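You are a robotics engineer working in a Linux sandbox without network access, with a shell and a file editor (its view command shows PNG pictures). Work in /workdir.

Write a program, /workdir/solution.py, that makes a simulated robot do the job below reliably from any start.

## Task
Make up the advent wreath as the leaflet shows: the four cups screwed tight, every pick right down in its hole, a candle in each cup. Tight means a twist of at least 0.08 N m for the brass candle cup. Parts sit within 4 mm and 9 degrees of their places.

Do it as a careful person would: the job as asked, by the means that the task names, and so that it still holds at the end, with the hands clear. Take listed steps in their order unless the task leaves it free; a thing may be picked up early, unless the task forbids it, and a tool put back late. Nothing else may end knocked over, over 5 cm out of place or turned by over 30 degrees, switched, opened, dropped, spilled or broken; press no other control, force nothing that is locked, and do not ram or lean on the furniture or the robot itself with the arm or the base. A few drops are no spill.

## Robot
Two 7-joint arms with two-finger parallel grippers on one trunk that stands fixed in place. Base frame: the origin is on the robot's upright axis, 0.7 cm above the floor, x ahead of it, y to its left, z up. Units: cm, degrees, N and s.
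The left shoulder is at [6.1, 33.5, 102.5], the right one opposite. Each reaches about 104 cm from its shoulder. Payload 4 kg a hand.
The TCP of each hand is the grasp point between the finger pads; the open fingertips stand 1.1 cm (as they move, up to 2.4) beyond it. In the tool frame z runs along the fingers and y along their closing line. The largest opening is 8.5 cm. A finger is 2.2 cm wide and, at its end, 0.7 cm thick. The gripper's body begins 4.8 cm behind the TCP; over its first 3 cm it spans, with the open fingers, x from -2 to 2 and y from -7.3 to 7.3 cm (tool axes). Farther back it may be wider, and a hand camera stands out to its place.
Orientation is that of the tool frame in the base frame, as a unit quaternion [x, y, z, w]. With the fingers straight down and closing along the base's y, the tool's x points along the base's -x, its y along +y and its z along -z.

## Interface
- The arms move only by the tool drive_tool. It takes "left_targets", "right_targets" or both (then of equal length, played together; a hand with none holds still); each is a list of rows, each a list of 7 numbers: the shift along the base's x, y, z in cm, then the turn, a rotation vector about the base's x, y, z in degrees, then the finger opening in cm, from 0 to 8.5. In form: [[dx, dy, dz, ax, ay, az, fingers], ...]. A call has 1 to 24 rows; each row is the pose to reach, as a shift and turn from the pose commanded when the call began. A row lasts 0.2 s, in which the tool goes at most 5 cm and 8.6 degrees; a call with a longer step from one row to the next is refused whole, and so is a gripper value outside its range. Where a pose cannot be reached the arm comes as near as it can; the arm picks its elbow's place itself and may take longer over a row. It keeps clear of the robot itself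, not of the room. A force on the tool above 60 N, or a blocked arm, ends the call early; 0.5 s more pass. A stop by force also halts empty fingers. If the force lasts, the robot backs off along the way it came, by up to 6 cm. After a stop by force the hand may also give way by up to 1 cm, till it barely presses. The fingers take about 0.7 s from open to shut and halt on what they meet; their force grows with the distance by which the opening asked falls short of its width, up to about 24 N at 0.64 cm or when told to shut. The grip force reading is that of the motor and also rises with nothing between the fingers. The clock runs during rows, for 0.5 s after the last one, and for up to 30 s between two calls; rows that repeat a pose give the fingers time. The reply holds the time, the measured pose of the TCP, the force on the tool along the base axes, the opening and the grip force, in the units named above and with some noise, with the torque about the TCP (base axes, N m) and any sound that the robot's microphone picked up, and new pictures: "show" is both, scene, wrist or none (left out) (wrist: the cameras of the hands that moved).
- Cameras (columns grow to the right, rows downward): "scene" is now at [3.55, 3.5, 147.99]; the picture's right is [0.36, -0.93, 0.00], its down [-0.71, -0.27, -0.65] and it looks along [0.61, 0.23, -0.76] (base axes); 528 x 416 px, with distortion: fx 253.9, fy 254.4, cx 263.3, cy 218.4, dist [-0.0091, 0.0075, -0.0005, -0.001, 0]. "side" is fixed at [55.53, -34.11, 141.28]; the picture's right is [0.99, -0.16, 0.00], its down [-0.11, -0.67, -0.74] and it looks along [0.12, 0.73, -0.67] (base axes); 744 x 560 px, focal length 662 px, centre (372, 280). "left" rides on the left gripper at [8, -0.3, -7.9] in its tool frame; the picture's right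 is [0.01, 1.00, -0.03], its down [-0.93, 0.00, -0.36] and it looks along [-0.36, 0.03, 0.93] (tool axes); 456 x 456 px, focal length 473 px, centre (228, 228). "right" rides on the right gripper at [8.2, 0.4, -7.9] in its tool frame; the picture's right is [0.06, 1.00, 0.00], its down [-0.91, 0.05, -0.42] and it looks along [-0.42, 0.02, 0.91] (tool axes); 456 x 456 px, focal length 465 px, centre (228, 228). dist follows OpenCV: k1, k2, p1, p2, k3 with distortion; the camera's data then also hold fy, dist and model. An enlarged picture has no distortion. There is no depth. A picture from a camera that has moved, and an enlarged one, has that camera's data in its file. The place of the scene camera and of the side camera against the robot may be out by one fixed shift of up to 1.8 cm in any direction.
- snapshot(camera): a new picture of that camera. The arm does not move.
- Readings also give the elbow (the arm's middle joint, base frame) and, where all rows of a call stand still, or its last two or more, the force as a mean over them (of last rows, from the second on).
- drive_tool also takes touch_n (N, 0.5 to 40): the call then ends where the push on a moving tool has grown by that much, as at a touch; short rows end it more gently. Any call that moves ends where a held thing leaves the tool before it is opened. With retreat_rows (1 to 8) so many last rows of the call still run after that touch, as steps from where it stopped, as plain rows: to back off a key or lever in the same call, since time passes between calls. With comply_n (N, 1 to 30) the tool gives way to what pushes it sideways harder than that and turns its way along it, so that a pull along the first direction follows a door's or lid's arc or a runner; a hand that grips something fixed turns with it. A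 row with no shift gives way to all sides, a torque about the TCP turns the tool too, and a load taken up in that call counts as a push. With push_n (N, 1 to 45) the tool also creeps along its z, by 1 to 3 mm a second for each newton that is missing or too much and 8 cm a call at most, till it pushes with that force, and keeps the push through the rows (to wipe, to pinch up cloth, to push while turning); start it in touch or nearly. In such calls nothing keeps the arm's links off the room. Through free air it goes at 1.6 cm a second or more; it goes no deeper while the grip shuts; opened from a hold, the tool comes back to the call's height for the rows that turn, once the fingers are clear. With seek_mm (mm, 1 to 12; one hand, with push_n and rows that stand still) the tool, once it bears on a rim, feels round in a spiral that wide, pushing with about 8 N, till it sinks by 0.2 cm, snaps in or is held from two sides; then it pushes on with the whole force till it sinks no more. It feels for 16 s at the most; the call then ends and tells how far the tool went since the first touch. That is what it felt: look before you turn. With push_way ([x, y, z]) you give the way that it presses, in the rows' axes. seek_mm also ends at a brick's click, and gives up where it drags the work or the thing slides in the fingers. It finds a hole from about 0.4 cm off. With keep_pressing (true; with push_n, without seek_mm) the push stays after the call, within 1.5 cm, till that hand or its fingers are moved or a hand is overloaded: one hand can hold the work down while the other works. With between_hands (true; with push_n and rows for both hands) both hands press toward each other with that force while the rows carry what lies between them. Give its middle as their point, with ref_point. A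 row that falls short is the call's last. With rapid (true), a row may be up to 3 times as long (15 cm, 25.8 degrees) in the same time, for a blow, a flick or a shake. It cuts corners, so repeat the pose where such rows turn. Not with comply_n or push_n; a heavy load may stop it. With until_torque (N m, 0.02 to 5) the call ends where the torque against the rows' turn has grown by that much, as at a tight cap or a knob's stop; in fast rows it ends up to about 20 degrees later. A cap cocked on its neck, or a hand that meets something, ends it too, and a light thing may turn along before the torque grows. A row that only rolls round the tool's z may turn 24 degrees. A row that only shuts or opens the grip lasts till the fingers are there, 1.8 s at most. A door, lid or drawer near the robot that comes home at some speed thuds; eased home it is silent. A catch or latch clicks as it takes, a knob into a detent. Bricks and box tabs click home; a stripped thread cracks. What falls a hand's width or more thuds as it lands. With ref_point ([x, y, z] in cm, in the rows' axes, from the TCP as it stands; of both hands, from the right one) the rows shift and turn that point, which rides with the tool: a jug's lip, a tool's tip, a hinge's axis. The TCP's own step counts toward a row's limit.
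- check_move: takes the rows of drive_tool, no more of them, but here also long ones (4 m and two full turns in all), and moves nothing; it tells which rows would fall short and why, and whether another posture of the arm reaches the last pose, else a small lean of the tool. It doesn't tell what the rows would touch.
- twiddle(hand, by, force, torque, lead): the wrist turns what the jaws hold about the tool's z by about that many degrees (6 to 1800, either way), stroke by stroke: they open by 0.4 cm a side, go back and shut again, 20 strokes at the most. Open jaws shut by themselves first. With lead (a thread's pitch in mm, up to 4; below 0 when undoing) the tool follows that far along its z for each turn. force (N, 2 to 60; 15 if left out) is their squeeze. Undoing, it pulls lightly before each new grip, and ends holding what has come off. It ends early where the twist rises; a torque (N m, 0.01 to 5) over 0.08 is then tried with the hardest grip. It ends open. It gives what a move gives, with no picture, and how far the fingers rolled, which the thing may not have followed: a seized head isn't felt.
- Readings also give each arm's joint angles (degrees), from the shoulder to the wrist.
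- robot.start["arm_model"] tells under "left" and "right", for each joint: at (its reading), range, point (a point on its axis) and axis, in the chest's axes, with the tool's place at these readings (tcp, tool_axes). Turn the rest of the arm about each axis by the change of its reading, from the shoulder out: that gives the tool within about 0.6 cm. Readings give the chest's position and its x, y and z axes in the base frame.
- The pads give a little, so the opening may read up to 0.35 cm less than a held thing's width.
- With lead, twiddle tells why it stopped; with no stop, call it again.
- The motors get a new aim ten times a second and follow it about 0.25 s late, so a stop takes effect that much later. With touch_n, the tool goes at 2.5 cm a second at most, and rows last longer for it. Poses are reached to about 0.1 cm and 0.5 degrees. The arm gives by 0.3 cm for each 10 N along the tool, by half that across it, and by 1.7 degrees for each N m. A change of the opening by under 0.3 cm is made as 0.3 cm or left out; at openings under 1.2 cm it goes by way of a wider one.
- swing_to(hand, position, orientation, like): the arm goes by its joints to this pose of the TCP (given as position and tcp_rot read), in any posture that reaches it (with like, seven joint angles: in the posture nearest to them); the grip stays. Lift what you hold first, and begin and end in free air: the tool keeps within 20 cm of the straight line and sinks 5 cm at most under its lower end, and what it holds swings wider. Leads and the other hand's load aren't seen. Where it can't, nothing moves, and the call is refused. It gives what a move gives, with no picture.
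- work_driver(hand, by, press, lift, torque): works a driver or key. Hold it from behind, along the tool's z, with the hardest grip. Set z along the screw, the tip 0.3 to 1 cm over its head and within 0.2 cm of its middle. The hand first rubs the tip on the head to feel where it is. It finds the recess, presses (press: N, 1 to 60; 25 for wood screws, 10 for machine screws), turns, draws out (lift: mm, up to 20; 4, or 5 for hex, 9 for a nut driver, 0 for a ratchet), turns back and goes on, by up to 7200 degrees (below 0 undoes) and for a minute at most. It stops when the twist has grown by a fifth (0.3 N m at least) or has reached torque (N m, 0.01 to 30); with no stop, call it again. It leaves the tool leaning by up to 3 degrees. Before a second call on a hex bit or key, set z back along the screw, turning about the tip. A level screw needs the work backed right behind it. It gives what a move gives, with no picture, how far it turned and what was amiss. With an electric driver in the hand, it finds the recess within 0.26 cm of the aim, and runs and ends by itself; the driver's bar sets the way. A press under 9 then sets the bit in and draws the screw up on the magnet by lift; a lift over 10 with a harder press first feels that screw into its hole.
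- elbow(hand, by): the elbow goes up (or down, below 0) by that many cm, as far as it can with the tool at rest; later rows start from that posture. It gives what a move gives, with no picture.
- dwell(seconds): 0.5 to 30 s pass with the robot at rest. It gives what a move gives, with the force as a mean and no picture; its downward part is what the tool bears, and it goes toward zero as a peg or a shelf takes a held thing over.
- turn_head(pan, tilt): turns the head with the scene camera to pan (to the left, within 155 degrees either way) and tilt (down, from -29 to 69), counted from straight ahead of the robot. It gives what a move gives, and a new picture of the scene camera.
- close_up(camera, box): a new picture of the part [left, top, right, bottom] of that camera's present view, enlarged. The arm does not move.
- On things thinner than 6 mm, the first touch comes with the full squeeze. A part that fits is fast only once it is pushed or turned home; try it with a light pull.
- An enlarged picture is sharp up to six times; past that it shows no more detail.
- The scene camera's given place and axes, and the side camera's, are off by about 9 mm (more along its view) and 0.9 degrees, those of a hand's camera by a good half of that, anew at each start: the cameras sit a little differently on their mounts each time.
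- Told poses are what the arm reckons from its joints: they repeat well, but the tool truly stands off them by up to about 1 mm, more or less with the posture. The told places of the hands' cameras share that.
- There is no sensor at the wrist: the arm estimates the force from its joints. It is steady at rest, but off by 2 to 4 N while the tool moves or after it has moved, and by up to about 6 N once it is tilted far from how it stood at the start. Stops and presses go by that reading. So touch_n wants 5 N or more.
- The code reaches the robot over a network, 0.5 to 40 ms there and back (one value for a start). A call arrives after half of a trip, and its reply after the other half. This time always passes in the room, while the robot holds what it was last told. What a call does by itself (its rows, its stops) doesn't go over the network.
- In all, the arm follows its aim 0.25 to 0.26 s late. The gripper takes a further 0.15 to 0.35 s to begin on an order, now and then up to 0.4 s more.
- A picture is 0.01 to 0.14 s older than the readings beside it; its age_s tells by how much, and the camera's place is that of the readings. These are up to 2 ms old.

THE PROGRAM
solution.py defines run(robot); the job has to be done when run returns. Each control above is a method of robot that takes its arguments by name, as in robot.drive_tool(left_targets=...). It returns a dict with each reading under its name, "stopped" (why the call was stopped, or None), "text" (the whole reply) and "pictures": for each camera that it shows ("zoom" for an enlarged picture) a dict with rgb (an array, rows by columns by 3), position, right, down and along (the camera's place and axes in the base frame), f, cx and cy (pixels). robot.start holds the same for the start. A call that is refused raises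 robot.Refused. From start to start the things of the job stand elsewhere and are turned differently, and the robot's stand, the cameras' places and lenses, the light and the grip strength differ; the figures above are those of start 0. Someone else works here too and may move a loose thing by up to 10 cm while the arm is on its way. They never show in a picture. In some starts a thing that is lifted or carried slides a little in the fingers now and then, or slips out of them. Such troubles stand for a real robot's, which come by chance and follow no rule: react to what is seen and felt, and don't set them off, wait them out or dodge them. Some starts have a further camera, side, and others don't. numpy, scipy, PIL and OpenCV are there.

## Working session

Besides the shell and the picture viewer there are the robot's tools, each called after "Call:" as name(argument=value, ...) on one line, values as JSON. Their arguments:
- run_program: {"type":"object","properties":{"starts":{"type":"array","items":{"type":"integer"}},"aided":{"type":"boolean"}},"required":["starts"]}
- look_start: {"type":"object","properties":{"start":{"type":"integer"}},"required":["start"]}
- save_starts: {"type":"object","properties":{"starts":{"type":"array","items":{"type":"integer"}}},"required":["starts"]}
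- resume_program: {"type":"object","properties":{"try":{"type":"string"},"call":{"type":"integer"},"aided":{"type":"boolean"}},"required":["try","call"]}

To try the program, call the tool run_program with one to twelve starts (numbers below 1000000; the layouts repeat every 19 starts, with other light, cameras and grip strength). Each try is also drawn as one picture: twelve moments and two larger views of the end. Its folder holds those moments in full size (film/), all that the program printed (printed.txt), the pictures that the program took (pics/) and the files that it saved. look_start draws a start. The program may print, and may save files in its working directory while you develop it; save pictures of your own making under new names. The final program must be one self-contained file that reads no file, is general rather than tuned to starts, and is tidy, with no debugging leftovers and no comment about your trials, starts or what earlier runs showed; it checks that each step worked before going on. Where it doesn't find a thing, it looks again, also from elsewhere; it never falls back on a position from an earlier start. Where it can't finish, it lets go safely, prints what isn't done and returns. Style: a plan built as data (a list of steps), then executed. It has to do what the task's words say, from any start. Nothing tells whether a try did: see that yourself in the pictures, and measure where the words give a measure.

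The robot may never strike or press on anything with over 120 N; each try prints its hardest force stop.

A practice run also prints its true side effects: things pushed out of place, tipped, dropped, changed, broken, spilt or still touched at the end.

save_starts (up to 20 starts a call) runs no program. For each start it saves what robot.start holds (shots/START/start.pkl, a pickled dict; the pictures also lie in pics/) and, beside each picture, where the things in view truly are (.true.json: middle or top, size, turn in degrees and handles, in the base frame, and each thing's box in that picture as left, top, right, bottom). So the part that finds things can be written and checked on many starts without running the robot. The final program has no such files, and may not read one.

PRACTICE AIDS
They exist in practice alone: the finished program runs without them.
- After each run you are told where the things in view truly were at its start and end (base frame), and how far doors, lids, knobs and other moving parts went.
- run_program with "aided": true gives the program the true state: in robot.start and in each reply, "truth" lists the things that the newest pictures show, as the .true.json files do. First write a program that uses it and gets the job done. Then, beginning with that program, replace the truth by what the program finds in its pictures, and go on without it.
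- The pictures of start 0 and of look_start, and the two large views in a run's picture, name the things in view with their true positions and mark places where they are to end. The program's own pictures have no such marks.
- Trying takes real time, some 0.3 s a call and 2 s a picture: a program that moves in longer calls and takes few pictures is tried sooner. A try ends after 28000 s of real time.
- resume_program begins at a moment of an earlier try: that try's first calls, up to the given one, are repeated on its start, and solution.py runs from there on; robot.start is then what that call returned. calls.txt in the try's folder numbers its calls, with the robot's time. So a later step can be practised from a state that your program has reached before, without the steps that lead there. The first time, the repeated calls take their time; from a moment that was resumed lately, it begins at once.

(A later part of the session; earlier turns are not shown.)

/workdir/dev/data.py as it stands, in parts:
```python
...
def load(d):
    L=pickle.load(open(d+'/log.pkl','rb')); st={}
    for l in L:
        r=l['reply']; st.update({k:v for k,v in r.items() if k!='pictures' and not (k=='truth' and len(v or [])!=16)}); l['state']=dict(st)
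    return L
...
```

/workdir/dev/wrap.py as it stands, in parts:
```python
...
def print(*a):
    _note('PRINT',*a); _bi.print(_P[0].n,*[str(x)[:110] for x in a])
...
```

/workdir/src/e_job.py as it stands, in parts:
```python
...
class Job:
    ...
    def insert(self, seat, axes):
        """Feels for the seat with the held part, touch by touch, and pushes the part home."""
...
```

View /workdir/runs/013_start0/film.png

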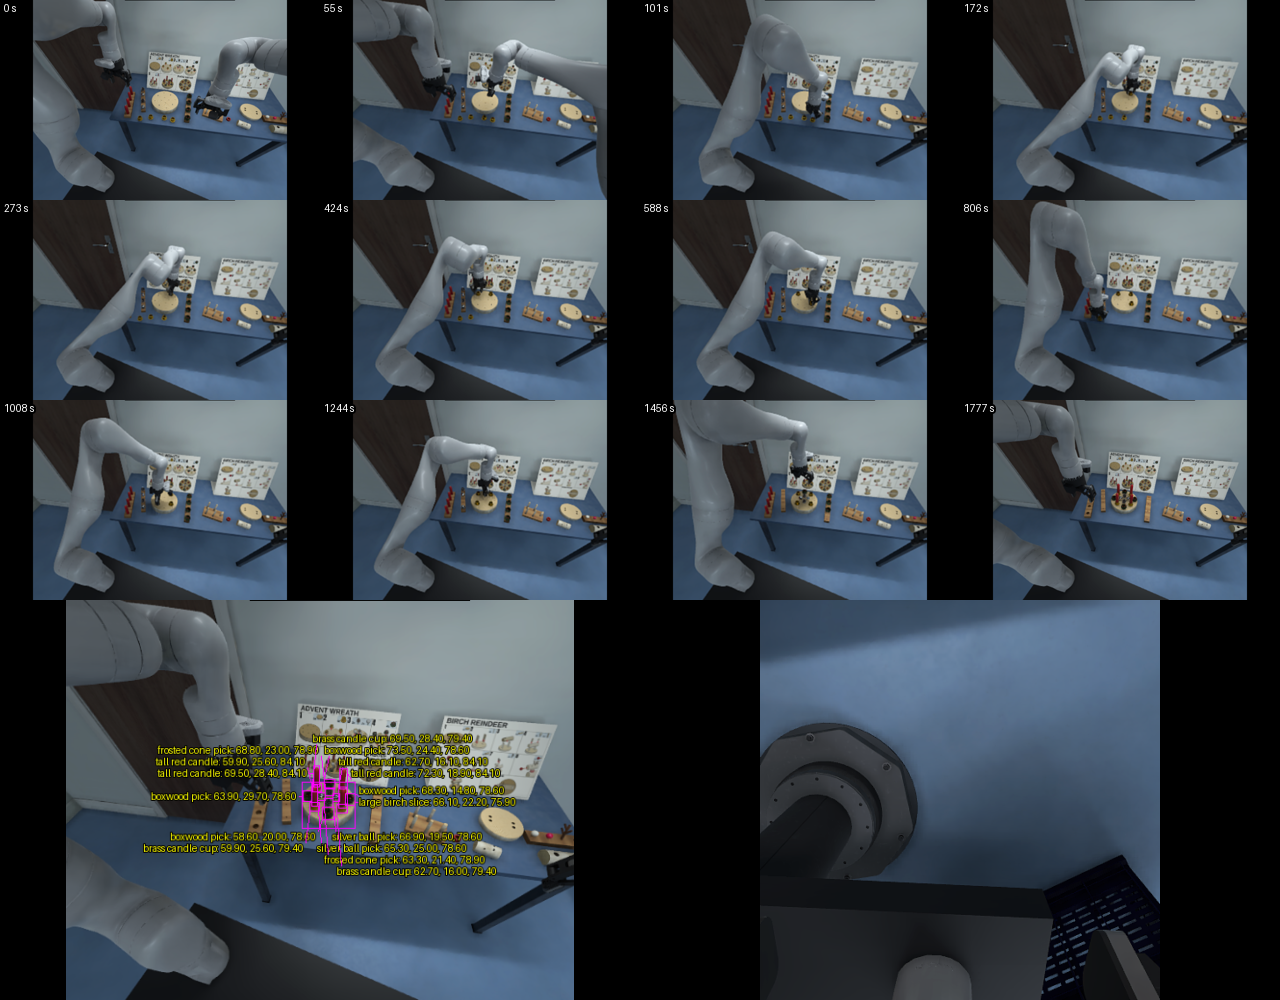

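```bash
cd /workdir && cat > dev/tl.py <<'E'
import sys; sys.path.insert(0,'/workdir/dev')
from data import *
from scipy.spatial.transform import Rotation as R
d=glob.glob('/workdir/runs/'+sys.argv[1])[0]; a,b=int(sys.argv[2]),int(sys.argv[3]); L=load(d)
for n in range(a,min(b+1,len(L))):
    l=L[n]; r=l['reply']; h=l['mark'].get('arm','left'); k=l['args']
    if 'refused' in r: print(n,'REFUSED',r['refused'][:150]); continue
    if h+'_position' not in r or l['name'] in('snapshot','close_up'): print(n,l['name'],l['stack'][-3:]); continue
    rows=k.get(h+'_targets',[[0]*7]); ax=R.from_quat(r[h+'_tcp_rot']).as_matrix()
    print(n,'%.0f'%r['time_s'],l['stack'][-2][:7],len(rows),'rz%.0f'%rows[-1][5],{x[:5]:y for x,y in k.items() if 'targets' not in x} or '',np.array(r[h+'_position']),'c%.0f'%np.degrees(np.arctan2(ax[1,0],ax[0,0])),'w%.2f'%r[h+'_width'],np.array(r[h+'_ft_force']),'tz%.2f'%r[h+'_wrist_torque'][2],(r['stopped'] or '')[:40],r.get('sound','') or '')
E
python3 dev/tl.py 013_start0 55 165
```

```text
55 111 move 3 rz0  [72.64 19.09 83.08] c-10 w2.48 [ 3.6 -0.1 -0.2] tz0.01  
56 113 feel 13 rz0 {'touch': 7} [72.62 19.09 82.28] c-10 w2.48 [ 1.5 -0.5  0.7] tz0.08 stopped in row 10 (left hand): the force 
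57 114 move 3 rz0  [72.75 19.11 82.65] c-10 w2.48 [ 2.7  0.1 -0.8] tz-0.08  
58 116 feel 10 rz0 {'touch': 7} [72.74 19.11 82.3 ] c-10 w2.48 [3.4 0.1 0.3] tz0.01 stopped in row 7 (left hand): the force  
59 118 move 3 rz0  [72.56 19.19 82.72] c-10 w2.48 [ 1.6 -0.8  0.6] tz-0.14  
60 120 feel 11 rz-0 {'touch': 7} [72.56 19.16 81.83] c-10 w2.48 [ 2.8 -1.2  1.9] tz-0.04 stopped in row 11 (left hand): the force 
61 121 fingers 1 rz0  [72.54 19.2  81.8 ] c-10 w3.52 [ 1.8 -0.2  1.5] tz-0.02  
62 122 move 4 rz-0  [72.55 19.28 87.31] c-10 w3.52 [ 1.9 -0.2  0.6] tz-0.14  
63 125 move 8 rz-1  [63.31 22.44 98.74] c-11 w8.52 [ 2.1 -0.1 -0.5] tz-0.20  
64 snapshot ['look_at', 'look', 'picture']
65 131 move 23 rz128  [72.91 19.2  86.36] c118 w4.52 [ 1.5 -0.6  0.6] tz0.01  
66 snapshot ['grip', 'look', 'picture']
67 134 feel 10 rz0 {'touch': 7} [72.84 19.16 81.84] c118 w4.52 [ 1.5 -0.8  1.5] tz0.08  
68 135 fingers 1 rz0  [72.77 19.14 81.89] c118 w2.60 [-0.2 -1.9  1.5] tz0.03  
69 140 tighten 24 rz179 {'until': 0.2} [72.78 19.12 81.84] c-63 w2.60 [-2.3  0.6  0.8] tz-0.06  
70 144 tighten 11 rz-79 {'until': 0.2} [72.75 19.11 81.84] c-142 w2.60 [-0.8 -1.3 -1.1] tz-0.05  
71 145 fingers 1 rz0  [72.84 19.16 81.88] c-142 w4.49 [ 0.9 -0.6 -1.3] tz-0.06  
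72 150 tighten 24 rz-179  [72.79 19.1  82.14] c39 w4.49 [ 2.2 -2.8 -1. ] tz-0.10  
73 153 tighten 12 rz79  [72.83 19.2  81.82] c118 w4.49 [ 2.5 -0.9 -1.4] tz-0.10  
74 155 fingers 1 rz0  [72.78 19.16 81.84] c118 w2.56 [ 0.1 -1.1 -0.7] tz-0.09  
75 163 tighten 24 rz179 {'until': 0.2} [72.8  19.12 81.77] c-64 w2.56 [ 0.3 -2.8  0.9] tz0.01  
76 166 tighten 11 rz-79 {'until': 0.2} [72.76 19.14 81.75] c-142 w2.56 [ 1.4 -2.9 -0.2] tz0.05  
77 167 fingers 1 rz0  [72.86 19.17 81.85] c-142 w4.56 [ 1.9 -0.1  0.6] tz-0.08  
78 172 tighten 24 rz-179  [72.83 19.18 82.02] c40 w4.56 [ 1.7 -1.9 -0.7] tz-0.10  
79 175 tighten 12 rz79  [72.82 19.17 81.74] c118 w4.56 [ 1.6 -2.   0.9] tz-0.03  
80 177 fingers 1 rz0  [72.79 19.14 81.77] c118 w2.48 [-0.5 -2.2  1.3] tz-0.01  
81 182 tighten 24 rz179 {'until': 0.2} [72.78 19.12 81.72] c-63 w2.48 [ 1.4 -1.4 -0.7] tz-0.03  
82 185 tighten 11 rz-79 {'until': 0.2} [72.77 19.13 81.7 ] c-142 w2.48 [ 0.5 -2.3  0.5] tz0.02  
83 186 fingers 1 rz0  [72.82 19.15 81.72] c-142 w4.49 [ 2.3 -1.  -0.7] tz0.02  
84 192 tighten 24 rz-179  [72.87 19.15 82.07] c39 w4.52 [ 1.4 -2.8  0.8] tz-0.09  
85 194 tighten 12 rz79  [72.83 19.2  81.7 ] c118 w4.49 [ 1.9 -2.2 -0.1] tz0.07  
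86 196 fingers 1 rz0  [72.81 19.18 81.73] c118 w2.56 [ 0.7 -2.3  0.4] tz0.06  
87 202 tighten 24 rz179 {'until': 0.2} [72.79 19.17 81.69] c-54 w2.48 [2.3 0.4 0.2] tz0.07 stopped in row 24 (left hand): the torqu 
88 204 tighten 8 rz-12 {'until': 0.15} [72.78 19.17 81.65] c-66 w2.60 [ 1.2 -1.4  3.1] tz0.11  
89 207 tighten 12 rz-76 {'until': 0.2} [72.84 19.2  81.57] c-142 w2.60 [ 3.8 -1.6  2.2] tz0.10  
90 208 fingers 1 rz0  [72.84 19.21 81.57] c-142 w4.49 [ 1.7 -0.6  2.2] tz0.01  
91 213 tighten 24 rz-179  [72.84 19.18 81.98] c39 w4.49 [ 1.3 -1.5 -0.2] tz-0.09  
92 216 tighten 12 rz79  [72.8  19.26 81.55] c118 w4.49 [ 1.9 -2.   0.5] tz-0.01  
93 218 fingers 1 rz0  [72.76 19.22 81.59] c118 w2.56 [-0.5 -2.6  1.2] tz0.01  
94 220 tighten 24 rz179 {'until': 0.2} [72.81 19.27 81.6 ] c90 w2.52 [ 1.1 -0.6 -0.6] tz0.01 stopped in row 6 (left hand): the torque 
95 222 tighten 8 rz-12 {'until': 0.15} [72.81 19.12 81.61] c78 w2.60 [ 1.3 -1.6  1.2] tz0.14  
96 229 tighten 24 rz179 {'until': 0.2} [72.8  19.15 81.58] c-103 w2.60 [ 0.3 -2.1 -0.2] tz0.08  
97 231 tighten 6 rz-39 {'until': 0.2} [72.85 19.17 81.58] c-142 w2.60 [ 4.8 -1.1  1.5] tz0.07  
98 232 fingers 1 rz0  [72.81 19.16 81.58] c-142 w4.49 [ 2.2 -0.6  1.9] tz-0.04  
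99 237 tighten 24 rz-179  [72.85 19.16 81.85] c39 w4.49 [ 1.4 -1.3  0.7] tz-0.06  
100 240 tighten 12 rz79  [72.79 19.19 81.47] c118 w4.49 [ 1.4 -1.9  0.5] tz0.05  
101 242 fingers 1 rz0  [72.79 19.19 81.5 ] c118 w2.56 [ 1.2 -1.7  0.8] tz0.05  
102 244 tighten 24 rz179 {'until': 0.2} [72.82 19.22 81.48] c89 w2.52 [ 1.6 -2.   1.2] tz0.03 stopped in row 7 (left hand): the torque 
103 246 tighten 8 rz-12 {'until': 0.15} [72.82 19.15 81.48] c77 w2.60 [-0.5 -0.7 -0.8] tz0.14  
104 253 tighten 24 rz-180 {'until': 0.2} [72.82 19.27 81.45] c-103 w2.60 [ 0.9 -1.5 -0.3] tz-0.06  
105 255 tighten 6 rz-39 {'until': 0.2} [72.86 19.26 81.46] c-124 w2.48 [ 1.8 -0.9  1. ] tz-0.31 stopped in row 4 (left hand): the torque 
106 256 tighten 8 rz-12 {'until': 0.15} [72.86 19.25 81.46] c-124 w2.48 [1.3 0.6 0.2] tz-0.22 stopped in row 4 (left hand): the torque 
107 258 tighten 8 rz-12 {'until': 0.15} [72.84 19.13 81.48] c-136 w2.56 [ 0.6 -0.7  0.3] tz0.18  
108 259 fingers 1 rz0  [72.84 19.17 81.57] c-136 w4.49 [ 0.9 -1.8 -0.2] tz-0.19  
109 265 tighten 24 rz-177  [72.89 19.22 81.97] c47 w4.49 [ 2.  -1.1 -0.8] tz0.06  
110 267 tighten 11 rz72  [72.85 19.2  81.54] c118 w4.49 [ 2.5 -1.7  0.6] tz-0.08  
111 269 fingers 1 rz0  [72.71 19.13 81.55] c118 w2.56 [-0.1 -1.8  1.4] tz0.02  
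112 271 tighten 24 rz179 {'until': 0.2} [72.78 19.35 81.54] c88 w2.52 [-0.3  0.6 -0.1] tz-0.08 stopped in row 7 (left hand): the torque 
113 273 tighten 8 rz-12 {'until': 0.15} [72.78 19.07 81.53] c80 w2.56 [ 2.6  0.2 -0.5] tz-0.18 stopped in row 7 (left hand): the torque 
114 275 tighten 8 rz-12 {'until': 0.15} [72.88 19.25 81.53] c69 w2.60 [-0.1 -1.3 -0.1] tz-0.05  
115 276 tighten 24 rz-179 {'until': 0.2} [72.94 19.21 81.54] c53 w2.48 [ 2.1 -2.4  0.4] tz-0.19 stopped in row 5 (left hand): the torque 
116 278 tighten 8 rz-12 {'until': 0.15} [72.9  19.11 81.52] c49 w2.52 [ 0.9 -1.   0.1] tz-0.01 stopped in row 5 (left hand): the torque 
117 279 tighten 8 rz-12 {'until': 0.15} [72.89 19.12 81.52] c49 w2.52 [ 1.5 -1.2 -0.1] tz-0.01 stopped in row 3 (left hand): the torque 
118 281 tighten 8 rz-12 {'until': 0.15} [73.   19.07 81.54] c37 w2.60 [ 6.3 -2.8 -1.2] tz-0.02  
119 283 tighten 24 rz-179 {'until': 0.2} [72.93 18.85 81.55] c13 w2.52 [-0.1 -2.5  1.5] tz-0.12 stopped in row 6 (left hand): the torque 
120 285 tighten 8 rz-12 {'until': 0.15} [72.96 18.92 81.55] c1 w2.60 [ 3.2 -6.1 -0.6] tz0.02  
121 286 tighten 20 rz-143 {'until': 0.2} [72.79 18.96 81.56] c-21 w2.48 [ 0.8 -1.7  0.2] tz-0.08 stopped in row 6 (left hand): the torque 
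122 288 tighten 8 rz-12 {'until': 0.15} [72.8  18.89 81.53] c-33 w2.60 [-0.7 -4.1  1.6] tz0.05  
123 291 tighten 16 rz-110 {'until': 0.2} [72.62 19.04 81.48] c-93 w2.52 [1.8 0.9 0.4] tz-0.09 stopped in row 11 (left hand): the torqu 
124 293 tighten 8 rz-12 {'until': 0.15} [72.54 18.85 81.45] c-105 w2.60 [-4.3 -1.   3. ] tz0.12  
125 296 tighten 7 rz-37 {'until': 0.2} [72.83 19.08 81.45] c-142 w2.60 [0.4 0.7 0.1] tz0.15  
126 297 fingers 1 rz0  [72.86 19.07 81.56] c-142 w4.49 [ 2.5 -1.9  1.9] tz-0.05  
127 302 tighten 24 rz-179  [72.81 19.03 81.88] c39 w4.49 [ 1.4 -2.   0.5] tz-0.06  
128 305 tighten 12 rz79  [72.84 19.04 81.5 ] c118 w4.49 [ 2.2 -1.7  1.4] tz-0.02  
129 307 fingers 1 rz0  [72.86 19.04 81.52] c118 w2.56 [ 2.8 -1.6  1.3] tz-0.01  
130 308 tighten 24 rz179 {'until': 0.2} [72.85 19.06 81.52] c117 w2.56 [ 3.3 -0.3  0. ] tz-0.07 stopped in row 3 (left hand): the torque 
131 310 tighten 8 rz-12 {'until': 0.15} [72.82 19.21 81.53] c105 w2.60 [ 1.9  0.8 -1.6] tz-0.03  
132 311 tighten 24 rz177 {'until': 0.2} [72.85 19.22 81.53] c86 w2.48 [ 1.1 -1.1  1.9] tz-0.10 stopped in row 5 (left hand): the torque 
133 314 tighten 8 rz-12 {'until': 0.15} [72.85 19.16 81.52] c74 w2.60 [ 1.9 -2.4 -0.7] tz-0.10 stopped in row 8 (left hand): the torque 
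134 315 tighten 8 rz-12 {'until': 0.15} [72.86 19.16 81.51] c69 w2.60 [ 4.3 -0.6 -0.7] tz-0.24 stopped in row 5 (left hand): the torque 
135 317 tighten 8 rz-12 {'until': 0.15} [72.87 19.16 81.49] c57 w2.52 [ 4.8 -1.7 -0.3] tz-0.02  
136 318 tighten 24 rz177 {'until': 0.2} [72.9  19.13 81.5 ] c50 w2.48 [ 0.8 -2.2 -1. ] tz0.01 stopped in row 4 (left hand): the torque 
137 320 tighten 8 rz-12 {'until': 0.15} [72.95 19.14 81.51] c38 w2.60 [ 5.  -3.8 -1. ] tz0.20  
138 326 tighten 24 rz180 {'until': 0.2} [72.91 19.21 81.48] c-142 w2.60 [ 3.5 -1.5 -0.6] tz0.17  
139 327 tighten 1 rz0 {'until': 0.2} [72.91 19.21 81.49] c-142 w2.60 [ 4.7 -1.5 -0.5] tz0.14  
140 328 fingers 1 rz0  [72.84 19.18 81.58] c-143 w3.48 [ 1.6 -0.1 -0.8] tz-0.10  
141 329 fingers 1 rz0  [72.84 19.18 81.58] c-143 w4.49 [ 1.6 -0.2 -0.8] tz-0.09  
142 330 move 4 rz-1  [72.82 19.23 87.15] c-143 w4.49 [ 0.9  0.3 -0.5] tz-0.02  
143 335 move 24 rz130  [63.45 22.52 98.75] c-12 w8.48 [ 1.8 -2.   0.7] tz-0.15  
144 snapshot ['look_at', 'look', 'picture']
145 338 move 11 rz12  [ 36.01  33.56 105.44] c0 w8.48 [ 2.2 -2.2 -1. ] tz-0.05  
146 341 move 11 rz-11  [63.58 22.98 98.79] c-11 w8.48 [ 1.8 -0.7 -0.6] tz-0.11  
147 snapshot ['look_at', 'look', 'picture']
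148 343 move 5 rz0  [ 61.3  23.6 105.8] c-11 w8.48 [ 2.4 -1.7  0.1] tz-0.14  
149 snapshot ['look_at', 'look', 'picture']
150 350 move 24 rz128  [72.73 18.98 86.39] c118 w4.49 [ 3.7 -2.7  0. ] tz-0.14  
151 351 move 1 rz0  [72.69 19.04 86.32] c118 w4.49 [ 3.5 -2.3  0. ] tz-0.11  
152 snapshot ['grip', 'look', 'picture']
153 353 feel 9 rz-0 {'touch': 7} [72.75 19.04 81.86] c118 w4.49 [-0.2  0.  -0.1] tz-0.01  
154 355 fingers 1 rz0  [72.63 18.99 81.93] c118 w2.52 [-0.7 -1.5  1.2] tz-0.05  
155 356 tighten 24 rz179 {'until': 0.2} [72.62 19.02 81.92] c115 w2.56 [-0.6 -0.8 -0.5] tz-0.08 stopped in row 3 (left hand): the torque 
156 357 tighten 8 rz-12 {'until': 0.15} [72.64 18.98 81.91] c114 w2.56 [ 0.5 -0.1 -0.2] tz-0.06 stopped in row 4 (left hand): the torque 
157 358 tighten 8 rz-12 {'until': 0.15} [72.64 18.97 81.91] c113 w2.56 [ 0.9 -0.9  0.7] tz-0.14 stopped in row 3 (left hand): the torque 
158 360 tighten 8 rz-12 {'until': 0.15} [72.65 18.93 81.88] c112 w2.56 [ 1.5 -1.8  0.2] tz-0.03 stopped in row 3 (left hand): the torque 
159 361 fingers 1 rz0  [72.65 18.93 81.89] c112 w3.48 [ 2.1 -1.5  0.2] tz-0.01  
160 362 fingers 1 rz0  [72.65 18.93 81.88] c112 w4.49 [ 2.2 -1.4  0.3] tz-0.01  
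161 363 move 4 rz0  [72.67 19.   87.36] c112 w4.49 [ 1.  -1.  -1.5] tz-0.23  
162 368 move 22 rz-122  [63.51 22.93 98.85] c-11 w8.48 [ 2.3 -1.7  0.7] tz-0.13  
163 snapshot ['look_at', 'look', 'picture']
164 371 move 9 rz-8  [49.23 18.78 85.44] c-19 w8.48 [ 0.9 -0.4  0.8] tz-0.22  
165 snapshot ['look_at', 'look', 'picture']
```

```bash
cd /workdir && grep -n "def tighten" -A48 dev/aided_job.py | cut -c1-200; ls runs/013_start0 | head -20; cat runs/013_start0/printed.txt | head
```

```text
calls.txt
film
film.png
log.pkl
notes.txt
pics
printed.txt
solution.py
144 tighten: the cup at -45 degrees does not get tight
422 tighten: the cup at 135 degrees does not get tight
669 place: the slice has been moved
690 place: the slice has been moved
835 The wreath is made up.
real 1288 cpu 74
```

```bash
cd /workdir && grep -n "def " dev/aided_job.py | cut -c1-120; grep -n "until_torque" -B32 -A22 dev/aided_job.py | cut -c1-220 | head -110
```

```text
2:    def __init__(self):
4:    def clearance(self, points, ignore=None, floor=True):
17:def grip_pose(part, az, tilt):
27:    def __init__(self, robot):
31:    def true(self): return self.robot.truth
32:    def true_slice(self):
35:    def true_part(self,i):
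38:    def other(self,arm): return self.arms[arm is self.arms[0]]
39:    def travel(self, arm, goal, ignore=None):
49:    def park(self,arm,first=False):
60:    def above(self,arm,target,distance,az=None):
63:    def plan(self,part,goal):
87:    def watch_pose(self,obs,arm,target):
99:    def fit(self,i,goal_of):
123:        def over(az,h):
138:        def state(): return self.true_part(i).foot-goal.foot,self.true()[i]['tilt'],arm.reading('ft_force'),self.rea
149:            def pose_at(a,tot): return start.turned(-UP*a,pivot).shifted(-UP*THREAD_PITCH*min(tot,1300)/360)
167:    def main(self):
208:def run(robot):
122-        depth={'cup':STUD_HEIGHT,'candle':CUP_DEPTH}.get(part.kind,HOLE_DEPTH)*s
123-        def over(az,h):
124-            ax=tool_axes(az,tilt); return Pose(goal.foot+UP*(depth+h)-ax@arm.load.foot,ax)
125-        self.robot.mark(phase='gauge')
126-        axis=turn([-arm.side*40.,0,0])@UP; station=np.array([48,arm.side*14.,108]); lean=turn(swing(UP,axis))
127-        if part.kind not in self.gauged or part.kind=='boxwood':
128-            self.gauged.add(part.kind)
129-            for n,az in enumerate((-90,-30,30)):
130-                ax=lean@tool_axes(arm.side*az,tilt); pose=Pose(station-ax@arm.load.foot,ax)
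131-                self.travel(arm,pose) if n==0 else arm.move(pose)
132-                self.robot.close_up(camera='scene',box=self.scene.box_round(station,7))
133-        self.robot.mark(phase='carry2')
134-        self.travel(arm,over(az1,3.5)); arm.look()
135-        self.robot.mark(phase='insert')
136-        self.true_slice(); goal=goal_of()
137-        err=self.true_part(i).foot-arm.held.foot; print('  in-hand err',err,self.true()[i]['tilt'])
138-        def state(): return self.true_part(i).foot-goal.foot,self.true()[i]['tilt'],arm.reading('ft_force'),self.readings['time_s']
139-        grid=sorted((.2*(u*heading(0.)+v*heading(60.)) for u in range(-3,4) for v in range(-3,4)),key=lambda p:(round(norm(p),2),azimuth_of(p)))[:19]
140-        for n,miss in enumerate(grid):
141-            top=over(az1,.35).shifted(miss-err)
142-            arm.move(*([arm.pose.shifted(.3*UP)] if n else []),top)
143-            arm.feel(top.shifted(-(depth+.55)*UP),6,.15); print('  probe',n,*state())
144-            if (arm.held.foot+err-goal.foot)[2]<depth-.25: break
145-        arm.press_down(8); print('  pressed',*state())
146-        if part.kind=='cup':
147-            self.robot.mark(phase='screw'); pivot=arm.held.middle; arm.load=None
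148-            total=0; start=arm.pose.shifted(.03*UP); stops=0; at=0
149-            def pose_at(a,tot): return start.turned(-UP*a,pivot).shifted(-UP*THREAD_PITCH*min(tot,1300)/360)
150-            while total<1900 and stops<4:
151-                if at>c1-14:
152-                    arm.fingers(part.width+1.1); arm.follow([pose_at(a,total) for a in np.linspace(at,0,int(at/8)+2)[1:]]); arm.fingers(0); at=0
153-                by,step=(12,2) if stops else (c1-at,8)
154:                r=arm.follow([pose_at(at+a,total+a) for a in np.linspace(0,by,int(np.ceil(by/step))+1)[1:]],until_torque=.15 if stops else .2)
155-                now=arm.lean_and_twist(start)[1]-arm.lean_and_twist(arm.pose)[1]; done=now-at; at=now; total+=done
156-                print('   stroke',round(by),round(done),round(total),bool(r['stopped']),self.true()[i]['centre'],self.true()[i]['yaw'],self.true()[0]['centre'][:2],self.true()[0]['yaw'],arm.reading('ft_force'),arm.re
157-                stops=stops+1 if r['stopped'] else 0
158-                if arm.width<1: break
159-            arm.fingers(part.width+1.1)
160-        else:
161-            arm.load=None; arm.fingers(part.width+.9)
162-        self.robot.mark(phase='leave')
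163-        arm.move(arm.pose.shifted(5*UP)); arm.opening=8.5
164-        self.bench.fitted.append(goal); self.true_slice()
165-        self.travel(arm,self.above(arm,self.bench.slice.centre,30)); self.robot.mark(phase='check'); arm.look()
166-        goal=goal_of(); print('  end',*state())
167-    def main(self):
168-        self.true_slice(); b=self.bench; self.todo=list(range(1,16))
169-        b.loose=[self.true_part(i) for i in self.todo]
170-        mean=lambda k:np.mean([p.foot for p in b.loose if p.kind==k],0)
171-        back=unit(np.cross(mean('candle')-mean('boxwood'),UP)); back[2]=0
172-        b.leaflet=((mean('candle')+mean('boxwood'))/2+back*19,back)
173-        for arm in self.arms: self.park(arm,True)
174-        self.robot.mark(phase='scene'); v=self.scene=View.of(self.robot.snapshot(camera='scene')['pictures']['scene'])
175-        for r in (15,36): self.robot.close_up(camera='scene',box=v.box_round(b.slice.centre,r))
176-        self.robot.close_up(camera='scene',box=v.box_round(b.slice.centre+back*23+UP*8,19))
```

```bash
cd /workdir && for s in 1 3; do grep -E "tighten|plan_strokes|PRINT" runs/013_start$s/notes.txt | cut -c1-170; grep -E "relocate" runs/013_start$s/notes.txt | head -30 | awk '{printf "%s:%s ", $1, $(NF-5)}'; echo; done; python3 - <<'E'
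import sys; sys.path.insert(0,'/workdir/dev')
from data import *
L=load('/workdir/runs/013_start0')
for n in (87,94,102,105,106,107): print(n,L[n]['reply']['text'][:420].replace('\n',' | '))
E
```

```text
  61  119.5 plan_strokes ( (left right) cup[75.5   6.57 78.68]) -> (left [74.95  6.14 82.63]l25@39c39 120.00)  calls 0 cpu 0.2
 163  377.8 tighten ( the cup at -45 degrees) FAILED
 163  377.8 PRINT tighten: the cup at -45 degrees does not get tight
 168  387.0 plan_strokes ( (left right) cup[74.61  8.06 78.68]) -> (left [74.17  7.7  82.62]l20@40c40 120.00)  calls 0 cpu 0.2
 204  473.7 tighten ( the cup at -45 degrees) FAILED
 204  473.7 PRINT tighten: the cup at -45 degrees does not get tight
 209  482.8 plan_strokes ( (left right) cup[72.48  9.83 78.68]) -> (left [72.29  9.61 82.54]l10@50c50 140.00)  calls 0 cpu 0.2
 238  543.9 tighten ( the cup at -45 degrees) -> None  calls 29 cpu 0.5
 260  579.9 plan_strokes ( (left right) cup[81.85 14.89 78.68]) -> (left [81.19 14.4  82.62]l30@36c36 100.00)  calls 0 cpu 0.2
 323  735.6 tighten ( the cup at 45 degrees) -> None  calls 63 cpu 0.6
 341  763.8 plan_strokes ( (left right) cup[67.36 19.66 78.68]) -> (left [67.36 19.66 82.38]l0@117c117 260.00)  calls 0 cpu 0.2
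 408  937.0 tighten ( the cup at -135 degrees) -> None  calls 67 cpu 0.7
 414  947.2 PRINT place: the cup has been moved
 443  995.2 plan_strokes ( (left right) cup[77.22 24.43 78.68]) -> (left [76.96 23.93 82.62]l20@63c63 140.00)  calls 0 cpu 0.2
 537 1219.0 tighten ( the cup at 135 degrees) -> None  calls 94 cpu 0.8
 584 1302.5 PRINT place: the slice has been moved
 731 1567.9 PRINT place: the slice has been moved
 754 1617.6 PRINT place: the slice has been moved
 777 1667.4 PRINT place: the slice has been moved
 800 1717.6 PRINT place: the slice has been moved
 823 1768.3 PRINT place: the slice has been moved
 846 1818.7 PRINT place: the slice has been moved
 869 1869.2 PRINT place: the slice has been moved
 875 1884.9 PRINT Not done: place the boxwood at -90 degrees
 875 1884.9 PRINT Not done: place the boxwood at 180 degrees
 875 1884.9 PRINT Not done: place the candle at -45 degrees
 875 1884.9 PRINT Not done: place the candle at 45 degrees
 875 1884.9 PRINT Not done: place the candle at -135 degrees
 875 1884.9 PRINT Not done: place the candle at 135 degrees
 875 1884.9 PRINT Not done: check_wreath
54:4.0 61:4.0 163:-24.3 166:-24.4 204:-57.1 207:-57.2 238:-63.0 249:-63.0 260:-63.1 323:-63.7 334:-63.7 341:-63.7 408:-65.6 419:-65.6 432:-65.5 443:-65.4 537:-68.8 548:-68.8 555:-68.9 566:-68.7 573:-68.8 584:-68.8 592:-68.8 605:-68.6 659:-68.8 670:-68.9 681:-68.9 692:-68.9 701:-68.7 712:-68.7 
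  60  120.1 plan_strokes ( (left right) cup[71.39  6.04 78.93]) -> (left [71.1   5.73 82.9 ]l15@47c47 140.00)  calls 0 cpu 0.2
 186  400.8 tighten ( the cup at -45 degrees) FAILED
 186  400.8 PRINT tighten: the cup at -45 degrees does not get tight
 191  409.3 plan_strokes ( (left right) cup[71.29  5.96 78.93]) -> (left [71.    5.65 82.9 ]l15@47c47 140.00)  calls 0 cpu 0.2
 331  709.3 tighten ( the cup at -45 degrees) FAILED
 331  709.3 PRINT tighten: the cup at -45 degrees does not get tight
 336  717.7 plan_strokes ( (left right) cup[71.21  5.88 78.93]) -> (left [70.92  5.57 82.9 ]l15@47c47 140.00)  calls 0 cpu 0.2
 366  772.1 tighten ( the cup at -45 degrees) -> None  calls 30 cpu 0.5
 384  801.2 plan_strokes ( (left right) cup[72.89 17.26 78.93]) -> (left [72.84 17.13 82.78]l5@66c66 160.00)  calls 0 cpu 0.2
 437  937.9 tighten ( the cup at 45 degrees) -> None  calls 53 cpu 0.6
 455  968.0 plan_strokes ( (left right) cup[59.87  7.59 78.93]) -> (left [59.87  7.59 82.7 ]l0@104c104 260.00)  calls 0 cpu 0.2
 491 1062.3 tighten ( the cup at -135 degrees) -> None  calls 36 cpu 0.7
 509 1092.3 plan_strokes ( (left right) cup[61.63 18.98 78.93]) -> (left [61.63 18.98 82.7 ]l0@115c115 260.00)  calls 0 cpu 0.3
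 582 1266.4 tighten ( the cup at 135 degrees) -> None  calls 73 cpu 0.8
 720 1515.2 PRINT place: the slice has been moved
 808 1680.8 PRINT place: the candle at -135 degrees does not look right
 818 1701.3 PRINT place: the candle is no longer where it was
 853 1765.0 PRINT The wreath is made up.
53:-7.5 60:-7.5 186:-7.9 189:-7.9 331:-8.4 334:-8.4 366:-8.4 377:-8.4 384:-8.4 437:-8.6 448:-8.6 455:-8.6 491:-8.6 502:-8.6 509:-8.8 582:-9.5 593:-9.4 600:-9.5 611:-9.5 618:-9.5 629:-9.5 636:-9.5 647:-9.6 654:-9.5 665:-9.5 672:-9.5 683:-9.5 690:-9.5 702:-9.3 709:-9.5 
87 time_s: 201.6 | left_position: [72.79, 19.17, 81.69] | left_tcp_rot: [0.892, -0.451, 0.002, -0.001] | left_ft_force: [2.3, 0.4, 0.2] | left_wrist_torque: [-0.15, 0.19, 0.07] | left_width: 2.48 | left_grip_force: 24.3 | left_joint angles: [15.2, 63.9, 11.7, 41.9, -10.8, 74.8, 46.5] | left_elbow: [42.61, 23.59, 120.9] | right_position: [36.25, -33.5, 105.44] | right_tcp_rot: [0.999, 0.002, 0.042, -0.001] | right_ft_force: [1.0, -0.2, 0.1] | r
94 time_s: 220.0 | left_position: [72.81, 19.27, 81.6] | left_tcp_rot: [0.709, 0.705, -0.001, 0.001] | left_ft_force: [1.1, -0.6, -0.6] | left_wrist_torque: [0.05, 0.02, 0.01] | left_width: 2.52 | left_grip_force: 23.8 | left_joint angles: [21.9, 66.2, 35.5, 42.0, -33.0, 78.6, -88.3] | left_elbow: [42.09, 19.21, 119.09] | right_position: [36.24, -33.5, 105.45] | right_tcp_rot: [0.999, 0.002, 0.042, -0.001] | right_ft_force: [1.3, -0.3, -0.1]
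102 time_s: 243.8 | left_position: [72.82, 19.22, 81.48] | left_tcp_rot: [0.716, 0.698, 0.001, -0.001] | left_ft_force: [1.6, -2.0, 1.2] | left_wrist_torque: [0.25, 0.15, 0.03] | left_width: 2.52 | left_grip_force: 24.1 | left_joint angles: [21.9, 66.2, 34.5, 42.0, -31.8, 78.3, -87.6] | left_elbow: [42.1, 19.19, 119.12] | right_position: [36.24, -33.5, 105.45] | right_tcp_rot: [0.999, 0.002, 0.042, -0.001] | right_ft_force: [1.2, -0.3, 0.0] | r
105 time_s: 254.8 | left_position: [72.86, 19.26, 81.46] | left_tcp_rot: [-0.473, 0.881, -0.002, 0.001] | left_ft_force: [1.8, -0.9, 1.0] | left_wrist_torque: [0.09, 0.14, -0.31] | left_width: 2.48 | left_grip_force: 23.8 | left_joint angles: [10.3, 64.3, -3.8, 41.2, 3.5, 74.3, 110.6] | left_elbow: [43.41, 26.69, 120.82] | right_position: [36.24, -33.5, 105.44] | right_tcp_rot: [0.999, 0.002, 0.042, -0.001] | right_ft_force: [0.9, -0.3, -0.1]
106 time_s: 255.9 | left_position: [72.86, 19.25, 81.46] | left_tcp_rot: [-0.466, 0.885, 0.0, 0.002] | left_ft_force: [1.3, 0.6, 0.2] | left_wrist_torque: [-0.15, 0.08, -0.22] | left_width: 2.48 | left_grip_force: 23.6 | left_joint angles: [10.4, 64.4, -4.0, 41.0, 3.8, 74.6, 111.4] | left_elbow: [43.39, 26.7, 120.71] | right_position: [36.24, -33.51, 105.44] | right_tcp_rot: [0.999, 0.002, 0.042, -0.001] | right_ft_force: [0.8, -0.3, -0.1] | ri
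107 time_s: 258.0 | left_position: [72.84, 19.13, 81.48] | left_tcp_rot: [-0.375, 0.927, -0.001, 0.0] | left_ft_force: [0.6, -0.7, 0.3] | left_wrist_torque: [-0.04, 0.06, 0.18] | left_width: 2.56 | left_grip_force: 23.3 | left_joint angles: [9.7, 64.6, -6.2, 40.9, 5.8, 74.7, 122.0] | left_elbow: [43.52, 27.1, 120.58] | right_position: [36.24, -33.5, 105.45] | right_tcp_rot: [0.999, 0.002, 0.042, -0.001] | right_ft_force: [0.9, -0.1, -0.2] | rig
```

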